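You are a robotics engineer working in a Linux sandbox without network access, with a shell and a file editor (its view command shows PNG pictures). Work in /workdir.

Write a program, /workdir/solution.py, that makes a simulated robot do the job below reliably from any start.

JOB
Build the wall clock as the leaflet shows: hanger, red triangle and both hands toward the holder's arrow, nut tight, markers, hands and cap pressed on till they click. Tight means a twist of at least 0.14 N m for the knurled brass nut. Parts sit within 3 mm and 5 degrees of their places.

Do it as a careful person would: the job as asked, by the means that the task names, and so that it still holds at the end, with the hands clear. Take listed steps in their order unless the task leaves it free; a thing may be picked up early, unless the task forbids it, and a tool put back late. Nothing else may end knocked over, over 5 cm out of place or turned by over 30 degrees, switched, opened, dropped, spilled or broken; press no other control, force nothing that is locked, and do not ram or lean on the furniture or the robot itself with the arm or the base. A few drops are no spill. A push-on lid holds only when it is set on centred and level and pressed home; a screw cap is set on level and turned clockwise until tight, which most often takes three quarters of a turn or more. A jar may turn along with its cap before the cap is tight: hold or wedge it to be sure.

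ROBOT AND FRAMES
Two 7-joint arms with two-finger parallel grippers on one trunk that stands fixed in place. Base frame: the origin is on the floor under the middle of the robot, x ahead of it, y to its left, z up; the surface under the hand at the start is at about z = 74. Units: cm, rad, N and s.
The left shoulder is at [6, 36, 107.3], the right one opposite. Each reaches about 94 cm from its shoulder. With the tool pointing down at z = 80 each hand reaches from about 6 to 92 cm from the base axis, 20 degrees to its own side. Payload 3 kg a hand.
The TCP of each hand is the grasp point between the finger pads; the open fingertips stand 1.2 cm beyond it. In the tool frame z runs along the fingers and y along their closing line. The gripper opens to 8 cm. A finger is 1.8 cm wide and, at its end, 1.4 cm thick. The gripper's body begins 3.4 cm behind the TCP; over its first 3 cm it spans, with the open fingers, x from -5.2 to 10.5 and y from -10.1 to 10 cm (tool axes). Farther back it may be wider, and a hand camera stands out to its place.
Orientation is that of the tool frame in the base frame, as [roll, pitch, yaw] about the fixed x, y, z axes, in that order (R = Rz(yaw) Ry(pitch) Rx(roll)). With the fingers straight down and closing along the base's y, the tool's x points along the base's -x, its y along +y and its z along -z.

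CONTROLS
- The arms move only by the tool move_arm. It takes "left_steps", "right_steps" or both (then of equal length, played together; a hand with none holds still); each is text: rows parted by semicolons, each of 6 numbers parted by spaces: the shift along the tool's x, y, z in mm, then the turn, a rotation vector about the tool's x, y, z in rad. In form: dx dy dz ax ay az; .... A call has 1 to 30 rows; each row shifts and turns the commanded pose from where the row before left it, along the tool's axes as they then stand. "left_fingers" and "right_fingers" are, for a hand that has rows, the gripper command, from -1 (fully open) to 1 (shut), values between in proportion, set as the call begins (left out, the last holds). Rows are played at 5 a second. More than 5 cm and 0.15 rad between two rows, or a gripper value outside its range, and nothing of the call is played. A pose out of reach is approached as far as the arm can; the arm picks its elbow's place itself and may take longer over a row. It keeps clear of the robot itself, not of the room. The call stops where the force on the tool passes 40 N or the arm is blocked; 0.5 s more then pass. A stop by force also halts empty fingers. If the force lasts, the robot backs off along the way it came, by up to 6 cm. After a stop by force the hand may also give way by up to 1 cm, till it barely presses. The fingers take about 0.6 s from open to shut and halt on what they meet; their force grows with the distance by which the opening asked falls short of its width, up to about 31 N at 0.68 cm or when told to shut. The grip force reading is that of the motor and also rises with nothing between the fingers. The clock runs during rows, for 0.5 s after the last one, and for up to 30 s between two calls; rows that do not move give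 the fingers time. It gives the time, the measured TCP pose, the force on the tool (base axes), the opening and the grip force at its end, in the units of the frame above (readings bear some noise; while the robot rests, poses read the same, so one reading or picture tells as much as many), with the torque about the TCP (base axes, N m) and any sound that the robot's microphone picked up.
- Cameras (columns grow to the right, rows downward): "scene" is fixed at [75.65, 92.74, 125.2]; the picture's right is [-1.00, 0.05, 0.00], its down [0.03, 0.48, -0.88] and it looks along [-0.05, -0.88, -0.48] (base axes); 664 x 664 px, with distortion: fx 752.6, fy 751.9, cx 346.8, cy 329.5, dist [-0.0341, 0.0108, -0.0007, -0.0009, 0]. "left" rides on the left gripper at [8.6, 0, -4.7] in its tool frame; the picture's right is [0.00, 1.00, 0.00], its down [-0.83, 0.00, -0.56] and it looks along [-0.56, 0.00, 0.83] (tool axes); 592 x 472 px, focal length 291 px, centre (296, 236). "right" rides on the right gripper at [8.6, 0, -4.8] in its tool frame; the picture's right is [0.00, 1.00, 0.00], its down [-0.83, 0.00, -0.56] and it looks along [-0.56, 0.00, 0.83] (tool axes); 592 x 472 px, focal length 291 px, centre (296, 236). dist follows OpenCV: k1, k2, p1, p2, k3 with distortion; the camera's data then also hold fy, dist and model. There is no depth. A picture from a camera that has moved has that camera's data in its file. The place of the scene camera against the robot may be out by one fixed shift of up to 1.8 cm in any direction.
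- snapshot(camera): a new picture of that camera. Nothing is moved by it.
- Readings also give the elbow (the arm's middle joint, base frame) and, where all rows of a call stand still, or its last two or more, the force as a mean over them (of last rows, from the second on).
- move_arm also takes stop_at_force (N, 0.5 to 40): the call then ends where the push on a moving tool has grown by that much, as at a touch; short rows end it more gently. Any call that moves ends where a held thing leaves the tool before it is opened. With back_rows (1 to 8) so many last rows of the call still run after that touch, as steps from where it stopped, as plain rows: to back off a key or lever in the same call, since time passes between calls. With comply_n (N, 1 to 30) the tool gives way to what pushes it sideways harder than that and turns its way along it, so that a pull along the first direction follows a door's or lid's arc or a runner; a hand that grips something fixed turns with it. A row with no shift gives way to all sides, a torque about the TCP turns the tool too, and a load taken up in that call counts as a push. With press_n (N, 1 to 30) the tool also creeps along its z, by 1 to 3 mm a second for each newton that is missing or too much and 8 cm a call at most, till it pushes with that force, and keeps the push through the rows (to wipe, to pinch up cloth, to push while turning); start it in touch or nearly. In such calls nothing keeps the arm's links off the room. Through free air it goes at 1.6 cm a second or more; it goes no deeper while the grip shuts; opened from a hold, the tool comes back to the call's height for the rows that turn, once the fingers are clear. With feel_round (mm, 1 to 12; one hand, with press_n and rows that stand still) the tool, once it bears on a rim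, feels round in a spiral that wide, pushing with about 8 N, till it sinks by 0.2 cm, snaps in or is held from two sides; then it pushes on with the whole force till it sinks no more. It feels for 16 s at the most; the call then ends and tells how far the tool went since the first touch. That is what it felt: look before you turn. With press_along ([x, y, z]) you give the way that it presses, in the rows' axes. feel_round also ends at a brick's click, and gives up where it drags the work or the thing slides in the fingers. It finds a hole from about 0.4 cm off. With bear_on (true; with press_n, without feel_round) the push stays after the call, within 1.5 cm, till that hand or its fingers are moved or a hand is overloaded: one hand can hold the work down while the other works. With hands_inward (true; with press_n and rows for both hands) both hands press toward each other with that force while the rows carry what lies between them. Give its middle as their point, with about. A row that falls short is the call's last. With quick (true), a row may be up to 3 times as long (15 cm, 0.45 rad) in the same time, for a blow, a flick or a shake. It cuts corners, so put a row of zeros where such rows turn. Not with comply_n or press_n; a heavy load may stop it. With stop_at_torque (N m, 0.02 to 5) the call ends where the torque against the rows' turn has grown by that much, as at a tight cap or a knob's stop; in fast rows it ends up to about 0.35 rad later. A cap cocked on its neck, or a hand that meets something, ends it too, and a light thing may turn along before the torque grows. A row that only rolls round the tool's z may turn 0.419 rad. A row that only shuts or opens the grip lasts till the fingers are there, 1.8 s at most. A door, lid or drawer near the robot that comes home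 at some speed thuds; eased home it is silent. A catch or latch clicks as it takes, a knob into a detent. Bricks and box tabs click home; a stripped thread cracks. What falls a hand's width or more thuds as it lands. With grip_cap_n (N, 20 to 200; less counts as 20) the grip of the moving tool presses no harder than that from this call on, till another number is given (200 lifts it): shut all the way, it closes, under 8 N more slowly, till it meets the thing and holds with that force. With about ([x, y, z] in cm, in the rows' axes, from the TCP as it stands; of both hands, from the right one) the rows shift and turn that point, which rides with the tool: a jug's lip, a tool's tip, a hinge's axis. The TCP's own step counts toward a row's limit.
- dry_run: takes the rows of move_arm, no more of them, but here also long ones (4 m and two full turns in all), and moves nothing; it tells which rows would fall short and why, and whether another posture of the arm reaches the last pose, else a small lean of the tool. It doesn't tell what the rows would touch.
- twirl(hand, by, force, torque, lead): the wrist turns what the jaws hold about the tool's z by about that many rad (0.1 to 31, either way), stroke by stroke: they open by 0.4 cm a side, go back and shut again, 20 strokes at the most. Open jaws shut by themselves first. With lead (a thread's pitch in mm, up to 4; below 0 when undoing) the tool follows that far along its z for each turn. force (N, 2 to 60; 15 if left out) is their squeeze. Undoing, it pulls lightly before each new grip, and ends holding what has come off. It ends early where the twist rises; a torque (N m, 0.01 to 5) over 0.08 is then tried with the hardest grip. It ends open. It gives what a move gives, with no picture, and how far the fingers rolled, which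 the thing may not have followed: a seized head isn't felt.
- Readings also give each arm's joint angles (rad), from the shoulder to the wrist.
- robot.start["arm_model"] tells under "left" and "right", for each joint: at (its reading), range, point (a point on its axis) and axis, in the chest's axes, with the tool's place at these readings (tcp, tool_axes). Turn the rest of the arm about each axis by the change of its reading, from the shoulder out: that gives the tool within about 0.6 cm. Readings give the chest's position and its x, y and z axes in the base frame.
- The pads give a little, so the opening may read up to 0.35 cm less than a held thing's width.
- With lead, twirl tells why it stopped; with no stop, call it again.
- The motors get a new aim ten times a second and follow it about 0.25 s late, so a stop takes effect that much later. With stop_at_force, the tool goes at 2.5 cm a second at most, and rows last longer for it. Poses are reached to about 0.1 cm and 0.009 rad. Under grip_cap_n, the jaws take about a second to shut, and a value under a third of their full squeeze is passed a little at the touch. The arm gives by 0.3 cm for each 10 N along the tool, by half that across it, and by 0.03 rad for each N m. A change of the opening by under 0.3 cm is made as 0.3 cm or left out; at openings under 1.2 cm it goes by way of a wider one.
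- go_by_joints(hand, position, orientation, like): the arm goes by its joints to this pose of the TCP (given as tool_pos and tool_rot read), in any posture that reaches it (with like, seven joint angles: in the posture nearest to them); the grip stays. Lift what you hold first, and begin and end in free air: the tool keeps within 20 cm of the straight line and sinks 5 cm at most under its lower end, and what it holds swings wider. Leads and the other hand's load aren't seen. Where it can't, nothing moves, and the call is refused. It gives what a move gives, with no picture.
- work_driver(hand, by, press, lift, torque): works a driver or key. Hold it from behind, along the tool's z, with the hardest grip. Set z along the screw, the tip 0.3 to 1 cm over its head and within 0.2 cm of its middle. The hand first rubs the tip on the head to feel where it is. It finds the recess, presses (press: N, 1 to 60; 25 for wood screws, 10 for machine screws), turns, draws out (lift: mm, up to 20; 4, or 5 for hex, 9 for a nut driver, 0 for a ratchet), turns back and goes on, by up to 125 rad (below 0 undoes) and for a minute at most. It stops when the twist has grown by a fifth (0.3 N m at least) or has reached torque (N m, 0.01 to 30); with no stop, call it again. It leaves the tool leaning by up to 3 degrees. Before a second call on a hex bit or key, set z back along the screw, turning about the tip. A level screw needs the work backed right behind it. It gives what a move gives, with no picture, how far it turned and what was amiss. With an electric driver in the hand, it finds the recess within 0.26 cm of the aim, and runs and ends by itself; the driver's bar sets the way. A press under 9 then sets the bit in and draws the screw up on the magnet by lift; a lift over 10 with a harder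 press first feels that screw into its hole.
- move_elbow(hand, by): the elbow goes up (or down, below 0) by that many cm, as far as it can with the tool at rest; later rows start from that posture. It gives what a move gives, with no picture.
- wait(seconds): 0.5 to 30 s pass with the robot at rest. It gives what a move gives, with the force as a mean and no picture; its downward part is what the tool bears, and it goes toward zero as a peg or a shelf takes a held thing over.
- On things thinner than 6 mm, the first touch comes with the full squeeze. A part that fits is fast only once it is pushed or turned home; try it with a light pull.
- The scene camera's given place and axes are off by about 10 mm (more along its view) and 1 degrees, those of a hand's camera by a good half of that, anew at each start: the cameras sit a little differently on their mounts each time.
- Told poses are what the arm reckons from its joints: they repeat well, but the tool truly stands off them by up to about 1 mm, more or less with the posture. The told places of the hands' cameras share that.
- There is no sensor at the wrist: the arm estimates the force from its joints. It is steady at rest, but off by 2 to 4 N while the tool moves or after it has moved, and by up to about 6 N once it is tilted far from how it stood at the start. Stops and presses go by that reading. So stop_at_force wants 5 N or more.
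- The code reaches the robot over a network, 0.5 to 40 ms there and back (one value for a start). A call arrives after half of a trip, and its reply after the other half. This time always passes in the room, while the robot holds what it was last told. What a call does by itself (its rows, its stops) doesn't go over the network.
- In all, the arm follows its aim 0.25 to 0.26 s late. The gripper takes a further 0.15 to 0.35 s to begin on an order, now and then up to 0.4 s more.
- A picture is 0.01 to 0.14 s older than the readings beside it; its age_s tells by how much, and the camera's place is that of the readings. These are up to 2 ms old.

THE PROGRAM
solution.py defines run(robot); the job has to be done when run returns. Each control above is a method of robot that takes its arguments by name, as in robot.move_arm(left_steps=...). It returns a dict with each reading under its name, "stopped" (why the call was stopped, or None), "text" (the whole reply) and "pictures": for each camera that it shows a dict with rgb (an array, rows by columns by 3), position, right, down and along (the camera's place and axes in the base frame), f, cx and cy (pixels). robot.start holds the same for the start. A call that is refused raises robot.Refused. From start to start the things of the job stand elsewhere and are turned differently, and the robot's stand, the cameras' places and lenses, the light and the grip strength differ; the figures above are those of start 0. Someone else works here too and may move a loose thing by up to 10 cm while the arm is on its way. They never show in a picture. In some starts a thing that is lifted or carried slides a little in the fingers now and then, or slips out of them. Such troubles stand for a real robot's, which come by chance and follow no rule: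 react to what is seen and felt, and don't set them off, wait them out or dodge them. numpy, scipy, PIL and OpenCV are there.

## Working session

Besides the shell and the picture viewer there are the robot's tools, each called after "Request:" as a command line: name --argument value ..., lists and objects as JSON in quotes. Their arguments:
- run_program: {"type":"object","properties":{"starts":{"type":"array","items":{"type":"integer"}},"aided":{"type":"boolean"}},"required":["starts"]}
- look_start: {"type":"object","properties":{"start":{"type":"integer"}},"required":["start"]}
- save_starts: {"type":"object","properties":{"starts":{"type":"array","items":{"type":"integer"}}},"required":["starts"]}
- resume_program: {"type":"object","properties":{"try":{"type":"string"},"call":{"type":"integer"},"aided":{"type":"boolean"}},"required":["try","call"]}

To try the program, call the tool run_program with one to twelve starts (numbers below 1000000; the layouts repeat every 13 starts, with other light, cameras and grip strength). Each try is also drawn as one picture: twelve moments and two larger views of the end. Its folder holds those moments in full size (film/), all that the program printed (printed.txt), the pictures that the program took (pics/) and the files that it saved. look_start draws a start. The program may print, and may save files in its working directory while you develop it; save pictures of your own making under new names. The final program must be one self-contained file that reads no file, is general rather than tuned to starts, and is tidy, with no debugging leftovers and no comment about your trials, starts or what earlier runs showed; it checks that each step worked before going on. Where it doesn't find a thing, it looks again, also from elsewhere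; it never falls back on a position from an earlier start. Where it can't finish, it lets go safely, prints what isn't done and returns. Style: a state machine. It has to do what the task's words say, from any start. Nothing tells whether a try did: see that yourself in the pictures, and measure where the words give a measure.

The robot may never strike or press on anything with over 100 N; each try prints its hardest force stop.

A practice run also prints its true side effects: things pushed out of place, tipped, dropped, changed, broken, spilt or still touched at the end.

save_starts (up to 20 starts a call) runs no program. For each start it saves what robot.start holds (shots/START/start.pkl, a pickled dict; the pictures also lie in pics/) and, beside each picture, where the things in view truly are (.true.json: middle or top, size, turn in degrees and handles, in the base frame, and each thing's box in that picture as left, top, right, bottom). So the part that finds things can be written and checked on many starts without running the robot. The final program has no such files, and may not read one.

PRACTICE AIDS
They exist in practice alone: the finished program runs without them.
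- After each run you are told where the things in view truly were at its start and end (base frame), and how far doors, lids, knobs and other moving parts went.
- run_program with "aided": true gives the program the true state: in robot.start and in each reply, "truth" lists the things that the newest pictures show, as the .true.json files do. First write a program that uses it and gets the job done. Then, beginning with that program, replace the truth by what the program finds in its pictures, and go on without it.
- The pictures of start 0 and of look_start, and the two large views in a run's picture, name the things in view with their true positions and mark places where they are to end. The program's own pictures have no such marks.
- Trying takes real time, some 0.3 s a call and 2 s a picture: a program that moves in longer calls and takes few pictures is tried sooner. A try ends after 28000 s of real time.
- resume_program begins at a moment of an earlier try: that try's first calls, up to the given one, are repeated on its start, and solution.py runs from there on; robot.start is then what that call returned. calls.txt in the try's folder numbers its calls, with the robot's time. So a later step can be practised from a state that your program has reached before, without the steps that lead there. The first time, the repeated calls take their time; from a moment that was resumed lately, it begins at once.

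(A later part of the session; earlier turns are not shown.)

Request:
run_program --starts '[57,58,59,60,61,62]' --aided true

```text
start 57: the program ran to its end; ended at 269 s after 135 calls; force stops 0; side effects: none; picture: runs/084_start57/film.png
truly, at the start (base frame, cm): clock movement middle [86.9, 34.6, 77.4], turned -16.0 degrees; red rubber spacer middle [84.6, -5.6, 75.8], turned -91.0 degrees; blue resin dial middle [64.2, 39.2, 80.5], turned -129.0 degrees; steel washer middle [84.5, -11.6, 75.7], turned -91.0 degrees; knurled brass nut middle [84.5, -17.6, 75.2], turned -91.0 degrees; large gold marker middle [59.1, -1.3, 75.6], turned -87.0 degrees; large gold marker middle [59.3, -5.5, 75.6], turned -87.0 degrees; large gold marker middle [63.5, -1.1, 75.6], turned -87.0 degrees; large gold marker middle [63.7, -5.3, 75.6], turned -87.0 degrees; small white marker middle [59.5, -9.7, 75.6], turned -87.0 degrees; small white marker middle [59.8, -13.9, 75.6], turned -87.0 degrees; small white marker middle [60.0, -18.1, 75.6], turned -87.0 degrees; small white marker middle [60.2, -22.3, 75.6], turned -87.0 degrees; small white marker middle [63.9, -9.5, 75.6], turned -87.0 degrees; small white marker middle [64.1, -13.7, 75.6], turned -87.0 degrees; small white marker middle [64.4, -17.9, 75.6], turned -87.0 degrees
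truly, at the end (base frame, cm): clock movement middle [74.2, 15.0, 78.3], turned -90.0 degrees; red rubber spacer middle [84.6, -5.6, 75.8], turned -91.0 degrees; blue resin dial middle [64.2, 39.2, 80.5], turned -129.0 degrees; steel washer middle [84.5, -11.6, 75.7], turned -91.0 degrees; knurled brass nut middle [84.5, -17.6, 75.2], turned -91.0 degrees; large gold marker middle [59.1, -1.3, 75.6], turned -87.0 degrees; large gold marker middle [59.3, -5.5, 75.6], turned -87.0 degrees; large gold marker middle [63.5, -1.1, 75.6], turned -87.0 degrees; large gold marker middle [63.7, -5.3, 75.6], turned -87.0 degrees; small white marker middle [59.5, -9.7, 75.6], turned -87.0 degrees; small white marker middle [59.8, -13.9, 75.6], turned -87.0 degrees; small white marker middle [60.0, -18.1, 75.6], turned -87.0 degrees; small white marker middle [60.2, -22.3, 75.6], turned -87.0 degrees; small white marker middle [63.9, -9.5, 75.6], turned -87.0 degrees; small white marker middle [64.1, -13.7, 75.6], turned -87.0 degrees; small white marker middle [64.4, -17.9, 75.6], turned -87.0 degrees
movement: injected drop
movement: the movement is not down in its pocket
not done: red spacer, dial, washer, nut, running the nut down, aligning the dial, tightening the nut, gold marker, gold marker, gold marker, gold mark

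start 58: the program ran to its end; ended at 285 s after 144 calls; force stops 0; side effects: none; picture: runs/084_start58/film.png
truly, at the start (base frame, cm): clock movement middle [88.9, 35.9, 77.4], turned -14.0 degrees; red rubber spacer middle [81.8, -10.6, 75.8], turned -93.0 degrees; blue resin dial middle [62.0, 43.3, 80.5], turned -105.0 degrees; steel washer middle [81.5, -16.6, 75.7], turned -93.0 degrees; knurled brass nut middle [81.2, -22.6, 75.2], turned -93.0 degrees; large gold marker middle [59.7, -4.2, 75.6], turned -83.0 degrees; large gold marker middle [60.2, -8.4, 75.6], turned -83.0 degrees; large gold marker middle [64.1, -3.7, 75.6], turned -83.0 degrees; large gold marker middle [64.6, -7.9, 75.6], turned -83.0 degrees; small white marker middle [60.7, -12.6, 75.6], turned -83.0 degrees; small white marker middle [61.2, -16.8, 75.6], turned -83.0 degrees; small white marker middle [61.7, -20.9, 75.6], turned -83.0 degrees; small white marker middle [62.1, -25.1, 75.6], turned -83.0 degrees; small white marker middle [65.1, -12.1, 75.6], turned -83.0 degrees; small white marker middle [65.5, -16.3, 75.6], turned -83.0 degrees; small white marker middle [66.0, -20.4, 75.6], turned -83.0 degrees
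truly, at the end (base frame, cm): clock movement middle [74.3, 15.1, 78.3], turned -90.0 degrees; red rubber spacer middle [81.8, -10.6, 75.8], turned -93.0 degrees; blue resin dial middle [62.0, 43.3, 80.5], turned -105.0 degrees; steel washer middle [81.5, -16.6, 75.7], turned -93.0 degrees; knurled brass nut middle [81.2, -22.6, 75.2], turned -93.0 degrees; large gold marker middle [59.7, -4.2, 75.6], turned -83.0 degrees; large gold marker middle [60.2, -8.4, 75.6], turned -83.0 degrees; large gold marker middle [64.1, -3.7, 75.6], turned -83.0 degrees; small white marker middle [60.7, -12.6, 75.6], turned -83.0 degrees; small white marker middle [61.2, -16.8, 75.6], turned -83.0 degrees; small white marker middle [62.1, -25.1, 75.6], turned -83.0 degrees; short hour hand middle [76.3, -11.2, 75.2], turned 177.0 degrees; long minute hand middle [75.7, -23.1, 75.2], turned 177.0 degrees; black center cap middle [80.9, -28.6, 75.3], turned -93.0 degrees
movement: injected drop
movement: the movement is not down in its pocket
not done: red spacer, dial, washer, nut, running the nut down, aligning the dial, tightening the nut, gold marker, gold marker, gold marker, gold mark

start 59: the program ran to its end; ended at 464 s after 243 calls; force stops 0; side effects: none; picture: runs/084_start59/film.png
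truly, at the start (base frame, cm): clock movement middle [85.5, 40.0, 77.4], turned -2.0 degrees; red rubber spacer middle [85.2, -5.8, 75.8], turned -86.0 degrees; blue resin dial middle [68.3, 45.7, 80.5], turned -63.0 degrees; steel washer middle [85.5, -11.8, 75.7], turned -86.0 degrees; knurled brass nut middle [85.9, -17.8, 75.2], turned -86.0 degrees; large gold marker middle [66.3, -3.9, 75.6], turned -93.0 degrees; large gold marker middle [66.0, -8.1, 75.6], turned -93.0 degrees; large gold marker middle [70.7, -4.2, 75.6], turned -93.0 degrees; large gold marker middle [70.4, -8.4, 75.6], turned -93.0 degrees; small white marker middle [65.8, -12.3, 75.6], turned -93.0 degrees; small white marker middle [65.6, -16.5, 75.6], turned -93.0 degrees; small white marker middle [65.3, -20.7, 75.6], turned -93.0 degrees; small white marker middle [65.1, -24.9, 75.6], turned -93.0 degrees; small white marker middle [70.2, -12.6, 75.6], turned -93.0 degrees; small white marker middle [70.0, -16.7, 75.6], turned -93.0 degrees; small white marker middle [69.7, -20.9, 75.6], turned -93.0 degrees
truly, at the end (base frame, cm): clock movement middle [74.2, 15.0, 78.3], turned -91.0 degrees; red rubber spacer middle [85.2, -5.8, 75.8], turned -86.0 degrees; blue resin dial middle [68.0, 45.8, 80.5], turned -64.0 degrees; steel washer middle [85.5, -11.8, 75.7], turned -86.0 degrees; knurled brass nut middle [85.9, -17.8, 75.2], turned -86.0 degrees; large gold marker middle [66.3, -3.9, 75.6], turned -93.0 degrees; large gold marker middle [66.0, -8.1, 75.6], turned -93.0 degrees; large gold marker middle [70.7, -4.2, 75.6], turned -93.0 degrees; large gold marker middle [70.4, -8.4, 75.6], turned -93.0 degrees; small white marker middle [65.8, -12.3, 75.6], turned -93.0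 degrees; small white marker middle [65.6, -16.5, 75.6], turned -93.0 degrees; small white marker middle [65.3, -20.7, 75.6], turned -93.0 degrees; small white marker middle [65.1, -24.9, 75.6], turned -93.0 degrees; small white marker middle [70.2, -12.6, 75.6], turned -93.0 degrees; small white marker middle [70.0, -16.7, 75.6], turned -93.0 degrees; small white marker middle [69.7, -20.9, 75.6], turned -93.0 degrees
movement: the movement is no longer where it was
movement: the movement is no longer where it was
movement: injected drop
movement: the movement is not down in its pocket
movement: the movement does not go on
not done: red spacer, dial, washer, nut, running the nut down, aligning the dial, tightening the nut, gold marker, gold marker, gold marker, gold mark

start 60: the program ran to its end; ended at 273 s after 135 calls; force stops 0; side effects: none; picture: runs/084_start60/film.png
truly, at the start (base frame, cm): clock movement middle [86.3, 35.2, 77.4], turned -55.0 degrees; red rubber spacer middle [84.1, -6.6, 75.8], turned -93.0 degrees; blue resin dial middle [66.0, 41.6, 80.5], turned -99.0 degrees; steel washer middle [83.8, -12.6, 75.7], turned -93.0 degrees; knurled brass nut middle [83.5, -18.6, 75.2], turned -93.0 degrees; large gold marker middle [59.5, -5.1, 75.6], turned -74.0 degrees; large gold marker middle [60.7, -9.1, 75.6], turned -74.0 degrees; large gold marker middle [63.8, -3.9, 75.6], turned -74.0 degrees; large gold marker middle [64.9, -7.9, 75.6], turned -74.0 degrees; small white marker middle [61.9, -13.2, 75.6], turned -74.0 degrees; small white marker middle [63.1, -17.2, 75.6], turned -74.0 degrees; small white marker middle [64.3, -21.2, 75.6], turned -74.0 degrees; small white marker middle [65.5, -25.3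, 75.6], turned -74.0 degrees; small white marker middle [66.1, -11.9, 75.6], turned -74.0 degrees; small white marker middle [67.3, -16.0, 75.6], turned -74.0 degrees; small white marker middle [68.5, -20.0, 75.6], turned -74.0 degrees
truly, at the end (base frame, cm): clock movement middle [74.2, 15.0, 78.3], turned -89.0 degrees; red rubber spacer middle [84.1, -6.6, 75.8], turned -93.0 degrees; blue resin dial middle [66.0, 41.6, 80.5], turned -99.0 degrees; steel washer middle [83.8, -12.6, 75.7], turned -93.0 degrees; knurled brass nut middle [83.5, -18.6, 75.2], turned -93.0 degrees; large gold marker middle [59.5, -5.1, 75.6], turned -74.0 degrees; large gold marker middle [60.7, -9.1, 75.6], turned -74.0 degrees; large gold marker middle [63.8, -3.9, 75.6], turned -74.0 degrees; large gold marker middle [64.9, -7.9, 75.6], turned -74.0 degrees; small white marker middle [61.9, -13.2, 75.6], turned -74.0 degrees; small white marker middle [63.1, -17.2, 75.6], turned -74.0 degrees; small white marker middle [64.3, -21.2, 75.6], turned -74.0 degrees; small white marker middle [65.5, -25.3, 75.6], turned -74.0 degrees; small white marker middle [66.1, -11.9, 75.6], turned -74.0 degrees; small white marker middle [67.3, -16.0, 75.6], turned -74.0 degrees; small white marker middle [68.5, -20.0, 75.6], turned -74.0 degrees
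movement: injected drop
movement: the movement is not down in its pocket
not done: red spacer, dial, washer, nut, running the nut down, aligning the dial, tightening the nut, gold marker, gold marker, gold marker, gold mark

start 61: the program ran to its end; ended at 269 s after 135 calls; force stops 0; side effects: none; picture: runs/084_start61/film.png
truly, at the start (base frame, cm): clock movement middle [83.4, 43.1, 77.4], turned 16.0 degrees; red rubber spacer middle [81.8, -10.3, 75.8], turned -99.0 degrees; blue resin dial middle [59.2, 44.7, 80.5], turned -100.0 degrees; steel washer middle [80.8, -16.2, 75.7], turned -99.0 degrees; knurled brass nut middle [79.8, -22.2, 75.2], turned -99.0 degrees; large gold marker middle [57.7, -3.9, 75.6], turned -89.0 degrees; large gold marker middle [57.8, -8.1, 75.6], turned -89.0 degrees; large gold marker middle [62.1, -3.8, 75.6], turned -89.0 degrees; large gold marker middle [62.2, -8.0, 75.6], turned -89.0 degrees; small white marker middle [57.9, -12.3, 75.6], turned -89.0 degrees; small white marker middle [58.0, -16.5, 75.6], turned -89.0 degrees; small white marker middle [58.1, -20.7, 75.6], turned -89.0 degrees; small white marker middle [58.2, -24.9, 75.6], turned -89.0 degrees; small white marker middle [62.3, -12.2, 75.6], turned -89.0 degrees; small white marker middle [62.4, -16.4, 75.6], turned -89.0 degrees; small white marker middle [62.5, -20.6, 75.6], turned -89.0 degrees
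truly, at the end (base frame, cm): clock movement middle [74.2, 15.0, 78.3], turned -89.0 degrees; red rubber spacer middle [81.8, -10.3, 75.8], turned -99.0 degrees; blue resin dial middle [59.2, 44.7, 80.5], turned -100.0 degrees; steel washer middle [80.8, -16.2, 75.7], turned -99.0 degrees; large gold marker middle [57.7, -3.9, 75.6], turned -89.0 degrees; large gold marker middle [57.8, -8.1, 75.6], turned -89.0 degrees; large gold marker middle [62.1, -3.8, 75.6], turned -89.0 degrees; large gold marker middle [62.2, -8.0, 75.6], turned -89.0 degrees; small white marker middle [57.9, -12.3, 75.6], turned -89.0 degrees; small white marker middle [58.0, -16.5, 75.6], turned -89.0 degrees; small white marker middle [58.1, -20.7, 75.6], turned -89.0 degrees; small white marker middle [58.2, -24.9, 75.6], turned -89.0 degrees; small white marker middle [62.3, -12.2, 75.6], turned -89.0 degrees; small white marker middle [62.4, -16.4, 75.6], turned -89.0 degrees; small white marker middle [62.5, -20.6, 75.6], turned -89.0 degrees; small white marker middle [62.6, -24.8, 75.6], turned -89.0 degrees
movement: injected drop
movement: the movement is not down in its pocket
not done: red spacer, dial, washer, nut, running the nut down, aligning the dial, tightening the nut, gold marker, gold marker, gold marker, gold mark

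start 62: the program ran to its end; ended at 266 s after 135 calls; force stops 0; side effects: none; picture: runs/084_start62/film.png
truly, at the start (base frame, cm): clock movement middle [85.4, 35.6, 77.4], turned -4.0 degrees; red rubber spacer middle [74.9, -11.1, 75.8], turned -91.0 degrees; blue resin dial middle [66.5, 47.3, 80.5], turned -125.0 degrees; steel washer middle [74.8, -17.1, 75.7], turned -91.0 degrees; knurled brass nut middle [74.7, -23.1, 75.2], turned -91.0 degrees; large gold marker middle [58.0, -2.8, 75.6], turned -89.0 degrees; large gold marker middle [58.1, -7.0, 75.6], turned -89.0 degrees; large gold marker middle [62.4, -2.7, 75.6], turned -89.0 degrees; large gold marker middle [62.5, -6.9, 75.6], turned -89.0 degrees; small white marker middle [58.1, -11.2, 75.6], turned -89.0 degrees; small white marker middle [58.1, -15.4, 75.6], turned -89.0 degrees; small white marker middle [58.2, -19.6, 75.6], turned -89.0 degrees; small white marker middle [58.2, -23.8, 75.6], turned -89.0 degrees; small white marker middle [62.5, -11.1, 75.6], turned -89.0 degrees; small white marker middle [62.5, -15.3, 75.6], turned -89.0 degrees; small white marker middle [62.6, -19.5, 75.6], turned -89.0 degrees
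truly, at the end (base frame, cm): clock movement middle [74.2, 15.0, 78.3], turned -90.0 degrees; red rubber spacer middle [74.9, -11.1, 75.8], turned -91.0 degrees; blue resin dial middle [66.5, 47.3, 80.5], turned -125.0 degrees; steel washer middle [74.8, -17.1, 75.7], turned -91.0 degrees; knurled brass nut middle [74.7, -23.1, 75.2], turned -91.0 degrees; large gold marker middle [58.0, -2.8, 75.6], turned -89.0 degrees; large gold marker middle [58.1, -7.0, 75.6], turned -89.0 degrees; large gold marker middle [62.4, -2.7, 75.6], turned -89.0 degrees; large gold marker middle [62.5, -6.9, 75.6], turned -89.0 degrees; small white marker middle [58.1, -11.2, 75.6], turned -89.0 degrees; small white marker middle [58.1, -15.4, 75.6], turned -89.0 degrees; small white marker middle [58.2, -19.6, 75.6], turned -89.0 degrees; small white marker middle [58.2, -23.8, 75.6], turned -89.0 degrees; small white marker middle [62.5, -11.1, 75.6], turned -89.0 degrees; small white marker middle [62.5, -15.3, 75.6], turned -89.0 degrees; small white marker middle [62.6, -19.5, 75.6], turned -89.0 degrees
movement: injected drop
movement: the movement is not down in its pocket
not done: red spacer, dial, washer, nut, running the nut down, aligning the dial, tightening the nut, gold marker, gold marker, gold marker, gold mark
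```

```bash
cd /workdir && cat src/p1_geometry.py src/p2_shapes.py src/p3_kit.py
```

```text
"""Builds the wall clock kit with two arms, in the order of the leaflet.

The program is a state machine (class Job).  Every part is found in the hand cameras' pictures
by colour, measured by its edges, looked at again in the fingers and checked on its seat.

Units are cm, rad and N; the axes are the base's, with z counted from the table's top.  A thing's
pose is [x, y, z, tilt about x, tilt about y, yaw].  A hand's pose is [x, y, z, azimuth, lean,
roll]: its camera stands out toward the azimuth, and its fingers lean that way from straight down.
"""
from contextlib import suppress
from copy import copy
from dataclasses import dataclass
from enum import Enum
from itertools import islice, product

import cv2
import numpy as np
from numpy.lib.stride_tricks import sliding_window_view
from scipy.ndimage import gaussian_filter1d, maximum_filter1d
from scipy.optimize import least_squares
from scipy.spatial.transform import Rotation

# ----------------------------------------------------------------------------------- geometry

UP = np.array([0.0, 0.0, 1.0])
TURN = 2 * np.pi


def rotation(*vector):
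    return cv2.Rodrigues(np.array(vector, float))[0]


def heading(angle):
    return np.array([np.cos(angle), np.sin(angle), 0.0])


def bearing(vector):
    return np.arctan2(vector[1], vector[0])


def wrap(angle, period=TURN):
    return (angle + period / 2) % period - period / 2


def gap(a, b):
    """Distance between two places as seen from above."""
    return float(np.hypot(a[0] - b[0], a[1] - b[1]))


def level(place, yaw=0.0):
    """Pose of a thing that stands level."""
    return np.array([place[0], place[1], place[2], 0.0, 0.0, yaw])


def thing_axes(pose):
    return rotation(pose[3], pose[4], 0) @ rotation(0, 0, pose[5])


def thing_pose(place, axes):
    hinge = np.cross(UP, axes[:, 2])
    size = np.linalg.norm(hinge)
    tilt = hinge * np.arctan2(size, axes[2, 2]) / size if size > 1e-9 else np.zeros(3)
    return np.r_[place, tilt[:2], bearing(rotation(*-tilt) @ axes[:, 0])]


def tilt_of(pose):
    return float(np.hypot(pose[3], pose[4]))


def on(pose, points):
    """Base frame places of points given in a thing's own frame."""
    return np.asarray(points, float) @ thing_axes(pose).T + pose[:3]


def hand_axes(azimuth, lean=0.0, roll=0.0):
    return (rotation(0, 0, azimuth) @ np.diag([1.0, -1.0, -1.0])
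            @ rotation(0, lean, 0) @ rotation(roll, 0, 0))


def attitude(axes):
    """Azimuth, lean and roll of a hand's axes."""
    return np.array([bearing(axes[:, 0]), np.arcsin(axes[2, 0]), np.arctan2(-axes[2, 1], -axes[2, 2])])


def hand_pose(place, azimuth, lean=0.0, point=(0, 0, 0), roll=0.0):
    """The pose that brings a point of the tool frame to a place."""
    return np.r_[np.asarray(place[:3]) - hand_axes(azimuth, lean, roll) @ point, azimuth, lean, roll]


def moved(pose, shift=(0, 0, 0), up=0.0):
    return np.r_[pose[:3] + shift + up * UP, pose[3:]]


# ------------------------------------------------------------------------- outlines of things

# An edge lies between two faces, given by the elevations of their normals in degrees.  It
# counts where it stands against the background; a crease also where both faces are in view.
FOOT, BRIM = (-90, 0), (0, 90)
TOP, UNDERSIDE = (90, 90), (-90, -90)


class Shape:
    """The edges of a thing in its own frame.  Level edges run counter-clockwise."""

    def __init__(self, tint=None, lid=0.0):
        self.tint = tint
        self.lid = lid                # radius of a disc round the origin that hides what is under it
        self.points = np.zeros((0, 3))
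        self.tangents = np.zeros((0, 3))
        self.normals = np.zeros((0, 2, 3))
        self.creases = np.zeros(0, bool)
        self.walls = []

    def _add(self, points, tangents, faces, crease):
        rise = np.radians(faces)[None, :, None]
        normals = np.cos(rise) * np.cross(tangents, UP)[:, None] + np.sin(rise) * UP
        self.points = np.vstack([self.points, points])
        self.tangents = np.vstack([self.tangents, tangents])
        self.normals = np.vstack([self.normals, normals])
        self.creases = np.r_[self.creases, np.full(len(points), crease or faces[0] == faces[1])]
        return self

    def ring(self, radius, z, faces=TOP, centre=(0, 0), count=32, crease=False):
        angle = np.arange(count) * TURN / count
        cos, sin, zero = np.cos(angle), np.sin(angle), np.zeros(count)
        points = np.c_[centre[0] + radius * cos, centre[1] + radius * sin, zero + z]
        return self._add(points, np.c_[-sin, cos, zero], faces, crease)

    def line(self, start, end, z, faces=TOP, count=12):
        start, end = np.r_[start, z], np.r_[end, z]
        share = 0.05 + 0.9 * (np.arange(count)[:, None] + 0.5) / count
        along = (end - start) / np.linalg.norm(end - start)
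        return self._add(start + share * (end - start), np.tile(along, (count, 1)), faces, False)

    def polygon(self, corners, z, faces=TOP, count=12):
        for start, end in zip(corners, corners[1:] + corners[:1]):
            self.line(start, end, z, faces, count)
        return self

    def wall(self, radius, low, high, count=5):
        """The two flanks of a cylinder round the z axis."""
        self.walls.append((radius, low + (high - low) * (np.arange(count) + 0.5) / count))
        return self

    def stud(self, profile, creases=False):
        """A convex turned body; the profile lists (radius, z) from its foot to its top."""
        steps = np.diff(profile, axis=0)
        rises = [-90, *np.degrees(np.arctan2(-steps[:, 0], steps[:, 1])), 90]
        for k, (radius, z) in enumerate(profile):
            self.ring(radius, z, (rises[k], rises[k + 1]), crease=creases)
        return self.wall(*profile[0], profile[1][1])

    def disc(self, radius, height):
        return self.ring(radius, height).ring(radius, 0, UNDERSIDE)

    def tube(self, radius, height, bore):
        return self.stud([(radius, 0), (radius, height)], True).disc(bore, height)

    def outline(self, eye):
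        """Points and tangents of the edges that an eye sees, all in the thing's frame."""
        facing = (self.normals * (eye - self.points)[:, None]).sum(2) > 0
        seen = (facing[:, 0] != facing[:, 1]) | (facing[:, 0] & self.creases)
        points, tangents = [self.points[seen]], [self.tangents[seen]]
        away = np.hypot(eye[0], eye[1])
        for radius, heights in self.walls:
            if away > radius + 0.15 * abs(eye[2]):
                for sign in (1, -1):
                    flank = heading(bearing(eye) + sign * np.arccos(radius / away))
                    points.append(radius * flank + heights[:, None] * UP)
                    tangents.append(np.tile(UP, (len(heights), 1)))
        points, tangents = np.vstack(points), np.vstack(tangents)
        if self.lid and eye[2] > 0:
            crossing = points + (eye - points) * points[:, 2:] / (points[:, 2:] - eye[2])
            seen = (points[:, 2] >= 0) | (np.linalg.norm(crossing, axis=1) > self.lid)
            points, tangents = points[seen], tangents[seen]
        return points, tangents


def rectangle(length, width):
    x, y = length / 2, width / 2
    return [(x, -y), (x, y), (-x, y), (-x, -y)]


def circle(radius, z=0.0, count=24):
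    return np.array([radius * heading(k * TURN / count) + z * UP for k in range(count)])


# ------------------------------------------------------------------------------------ the kit

WARM, DARK = (0.7, 0.0, -0.7), (-0.58, -0.58, -0.58)      # how wood and rubber differ from the rest

HOLDER_SIZE, HOLDER_TOP = (23.54, 21.05), 0.87
HOLDER_FACE = rectangle(*HOLDER_SIZE)
HOLDER = Shape(WARM).polygon(HOLDER_FACE, 0, BRIM, count=25)
POCKET = np.array([-1.25, 0.0, 0.03])                     # in the holder's frame; x is the arrow
POCKET_WIDTH, POCKET_FLOOR, POCKET_WALL = 7.8, HOLDER_TOP + POCKET[2], 1.7
POCKET_PLAY = 0.033                                       # how far the movement can turn in it, either way
POSTS, POST_TOP = [POCKET + (x, y, 0) for x, y in rectangle(11.04, 11.04)], 3.25
CLAMPS, SCREWS = (2.35, 25.4), [POCKET + (0, y, 0) for y in (-11.7, 11.7)]
ARROW = np.array([[9.5, 0.5, 0], [9.5, -0.5, 0], [10.2, 0, 0]])

SHAFT_BRASS, SHAFT_SLEEVE, SHAFT_TIP = 4.2, 5.25, 6.7     # their tops, above the movement's foot
MOVEMENT_FACE, MOVEMENT_TOP = rectangle(5.57, 5.57), 1.92


def with_case(shape):
    return shape.polygon(MOVEMENT_FACE, MOVEMENT_TOP, BRIM, 16).polygon(MOVEMENT_FACE, 0.17, FOOT, 16)


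def with_hanger(shape):
    corners = [(3.2, -0.9), (5.2, -0.9), (5.2, 0.9), (3.2, 0.9)]
    for start, end in zip(corners, corners[1:]):
        shape.line(start, end, 0.22, count=8)
    return shape.ring(0.39, 0.22, centre=(4.31, 0), count=12)


def with_shaft(shape):
    shape.wall(0.26, 4.4, 5.2).wall(0.16, 5.5, 6.4).ring(0.11, SHAFT_TIP - 0.03, (30, 90), count=16)
    return shape.ring(0.26, SHAFT_SLEEVE, BRIM, count=12, crease=True)


CASE, HANGER = with_case(Shape()), with_hanger(Shape())
IN_POCKET = Shape().polygon(MOVEMENT_FACE, MOVEMENT_TOP, BRIM, 16).wall(0.395, 2.3, 4.1).wall(0.26, 4.4, 5.2)

DIAL_RADIUS, DIAL_THICK, STAND_RADIUS = 9.5, 1.0, 4.2
DIAL_STAND, DIAL_SEAT = 7.0, 4.3                          # its face, on the stand and in place
TRIANGLE = [(4.27, -1.22), (6.36, 0.0), (4.27, 1.22)]
HOLES = circle(7.8, count=12)                             # counter-clockwise from the triangle
GOLD_HOLES, WHITE_HOLES = (0, 3, 9, 6), (1, 2, 11, 4, 10, 8, 5, 7)        # the far ones first
PIN, PIN_RADIUS = 0.75, 0.24


def dial_shape(filled=(), bare=False):
    """The dial, with its face's middle as origin and markers standing in some holes."""
    shape = Shape().ring(DIAL_RADIUS, 0, BRIM, count=120).ring(DIAL_RADIUS, -DIAL_THICK, FOOT, count=120)
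    for k, hole in enumerate(HOLES[:, :2]):
        gold = k in GOLD_HOLES
        if k in filled:
            shape.ring(0.75 if gold else 0.45, 1.08, (45, 90), hole, 12, crease=True)
            shape.ring(0.95 if gold else 0.65, 0.88, TOP, hole, 12)
        else:
            shape.ring(1.17 if gold else 0.62, 0, TOP, hole, 16).ring(0.285, 0, TOP, hole, 10)
    return (shape.ring(0.43, 0, count=16) if bare else shape).polygon(TRIANGLE, 0, count=6)


@dataclass(eq=False)
class Tray:
    name: str
    size: tuple
    top: float
    bars: tuple = ()               # the middles of the tops of the bars that carry its flat parts


BAR = (0.8, 3.9)
BOARD = Tray("parts board", (25, 11), 0.8, bars=((-9, 2.75, 0.8), (-3, 2.75, 0.8)))
BLOCK = Tray("marker block", (25, 8.4), 1.4)
ON_SIDE, FLIPPED = np.pi / 2, np.pi - 1e-3


@dataclass(eq=False)
class Part:
    """A part that is pinched, with the middle of its underside as origin."""
    name: str
    colour: str
    radius: float                  # where it is pinched
    height: float
    shape: Shape
    seat: float                    # where it ends
    bite: float                    # how far below its top the fingertips reach
    sink: tuple                    # heights over its seat: to which it is lowered, and at which it is on
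    tray: Tray = None
    slots: list = ()               # where it waits, in the tray's frame
    rests: tuple = (0.0,)          # the tilts at which it may lie after a fall
    holes: tuple = (None,)         # of the dial, which take it; None is the middle
    pin: float = 0.0
    body: float = 0.0              # half the width of a case under the pinched part
    blade: float = 0.0             # how far a blade or hanger stands out along its x
    pointer: Shape = None          # a clock hand without its hub
    clicks: bool = False
    resting: float = 0.0           # how high over its seat it stays when it is only set on

    @property
    def entry(self):
        """The height over its seat at which it meets what takes it."""
        if self.body:
            return POCKET_WALL - POCKET_FLOOR
        return self.pin or POCKET_FLOOR + SHAFT_TIP - self.seat

    @property
    def flat(self):
        return self.height < 0.5

    @property
    def extent(self):
        return max(self.radius, self.blade)

    @property
    def hull(self):
        """Points on it, of which one is the lowest however it lies."""
        return np.vstack([self.shape.points, circle(self.radius), -self.pin * UP])

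    @property
    def skin(self):
        """Points that show its colour from all sides."""
        if self.body:
            return circle(0.75 * self.body, MOVEMENT_TOP, 8)
        spine = [(share * self.blade, 0, 0.12) for share in (0.35, 0.5, 0.65, 0.8) if self.blade]
        return np.vstack([circle(0.68 * self.radius, 0.6 * self.height, 8), *spine])


def marker(name, colour, radius, columns, holes, propped):
    shape = Shape(lid=radius).stud([(radius, 0), (radius, 0.8), (radius - 0.2, 1.0)], creases=True) \
        .wall(PIN_RADIUS, -0.55, -0.05, 4).ring(0.12, -0.72, (-90, -30), count=8)
    return Part(name, colour, radius, 1.0, shape, seat=4.36, bite=0.68, sink=(0.1, 0.4), tray=BLOCK,
                slots=[(-10.5 + 4.2 * k, y, 0) for k in columns for y in (-2.2, 2.2)],
                rests=(0.0, *propped, ON_SIDE, FLIPPED), holes=holes, pin=PIN)


def clock_hand(name, colour, bore, widths, length, slot, seat, on_at):
    flank = list(zip((1.0, length - 0.78), widths))
    corners = [(x, -y) for x, y in flank] + [(length, 0)] + flank[::-1]
    shape, pointer = Shape().tube(0.7, 0.8, bore), Shape()
    for edges, (start, end, count) in product((shape, pointer), zip(corners, corners[1:], (14, 4, 4, 14))):
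        edges.line(start, end, 0.15, BRIM, count).line(start, end, 0.08, FOOT, count)
    return Part(name, colour, 0.7, 0.8, shape, seat, bite=0.6, sink=(0.0, on_at), tray=BOARD, slots=[slot],
                rests=(0.0, ON_SIDE, FLIPPED), blade=length, pointer=pointer, clicks=True)


MOVEMENT = Part("movement", "dark", 0.395, SHAFT_BRASS, with_shaft(with_hanger(with_case(Shape()))),
                seat=POCKET_FLOOR, bite=1.4, sink=(-0.15, 0.35), rests=(0.0, 0.2, 0.45), body=2.8, blade=5.3)
SPACER = Part("red spacer", "red", 1.4, 0.4, Shape().tube(1.4, 0.4, 0.45),
              seat=2.9, bite=0.9, sink=(0.6, 1.25), tray=BOARD, slots=BOARD.bars[:1],
              rests=(0.0, 0.35, 0.7, 1.1, ON_SIDE))
WASHER = Part("washer", "steel", 1.05, 0.16, Shape().disc(1.05, 0.16).disc(0.455, 0.16),
              seat=4.3, bite=0.5, sink=(0.42, 0.55), tray=BOARD, slots=BOARD.bars[1:],
              rests=(0.0, 0.3, 0.6))
NUT = Part("nut", "brass", 1.1, 0.8, Shape().tube(1.11, 0.8, 0.435),
           seat=4.46, bite=0.6, sink=(0.3, 0.56), tray=BOARD, slots=[(3, 2.75, 0)], rests=(0.0, ON_SIDE), resting=0.4)
GOLD = marker("gold marker", "brass", 0.95, (0, 1), GOLD_HOLES, propped=[0.72])
WHITE = marker("white marker", "white", 0.65, (2, 3, 4, 5), WHITE_HOLES, propped=[0.96, 2.36])
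HOUR = clock_hand("hour hand", "orange", 0.273, (0.455, 0.38), 4.38, (-10, -2.75, 0), 5.4, 0.45)
MINUTE = clock_hand("minute hand", "white", 0.171, (0.35, 0.27), 6.38, (1, -2.75, 0), 6.25, 0.9)
CAP = Part("cap", "black", 0.65, 1.1, Shape().stud([(0.65, 0), (0.65, 0.8), (0.5, 0.99), (0.2, 1.09)]),
           seat=7.1, bite=0.85, sink=(0.0, 0.3), tray=BOARD, slots=[(9, 2.75, 0)],
           rests=(0.0, ON_SIDE, 2.25, 2.7, FLIPPED), clicks=True)
SMALL_PARTS = (SPACER, WASHER, NUT, GOLD, WHITE, HOUR, MINUTE, CAP)
```

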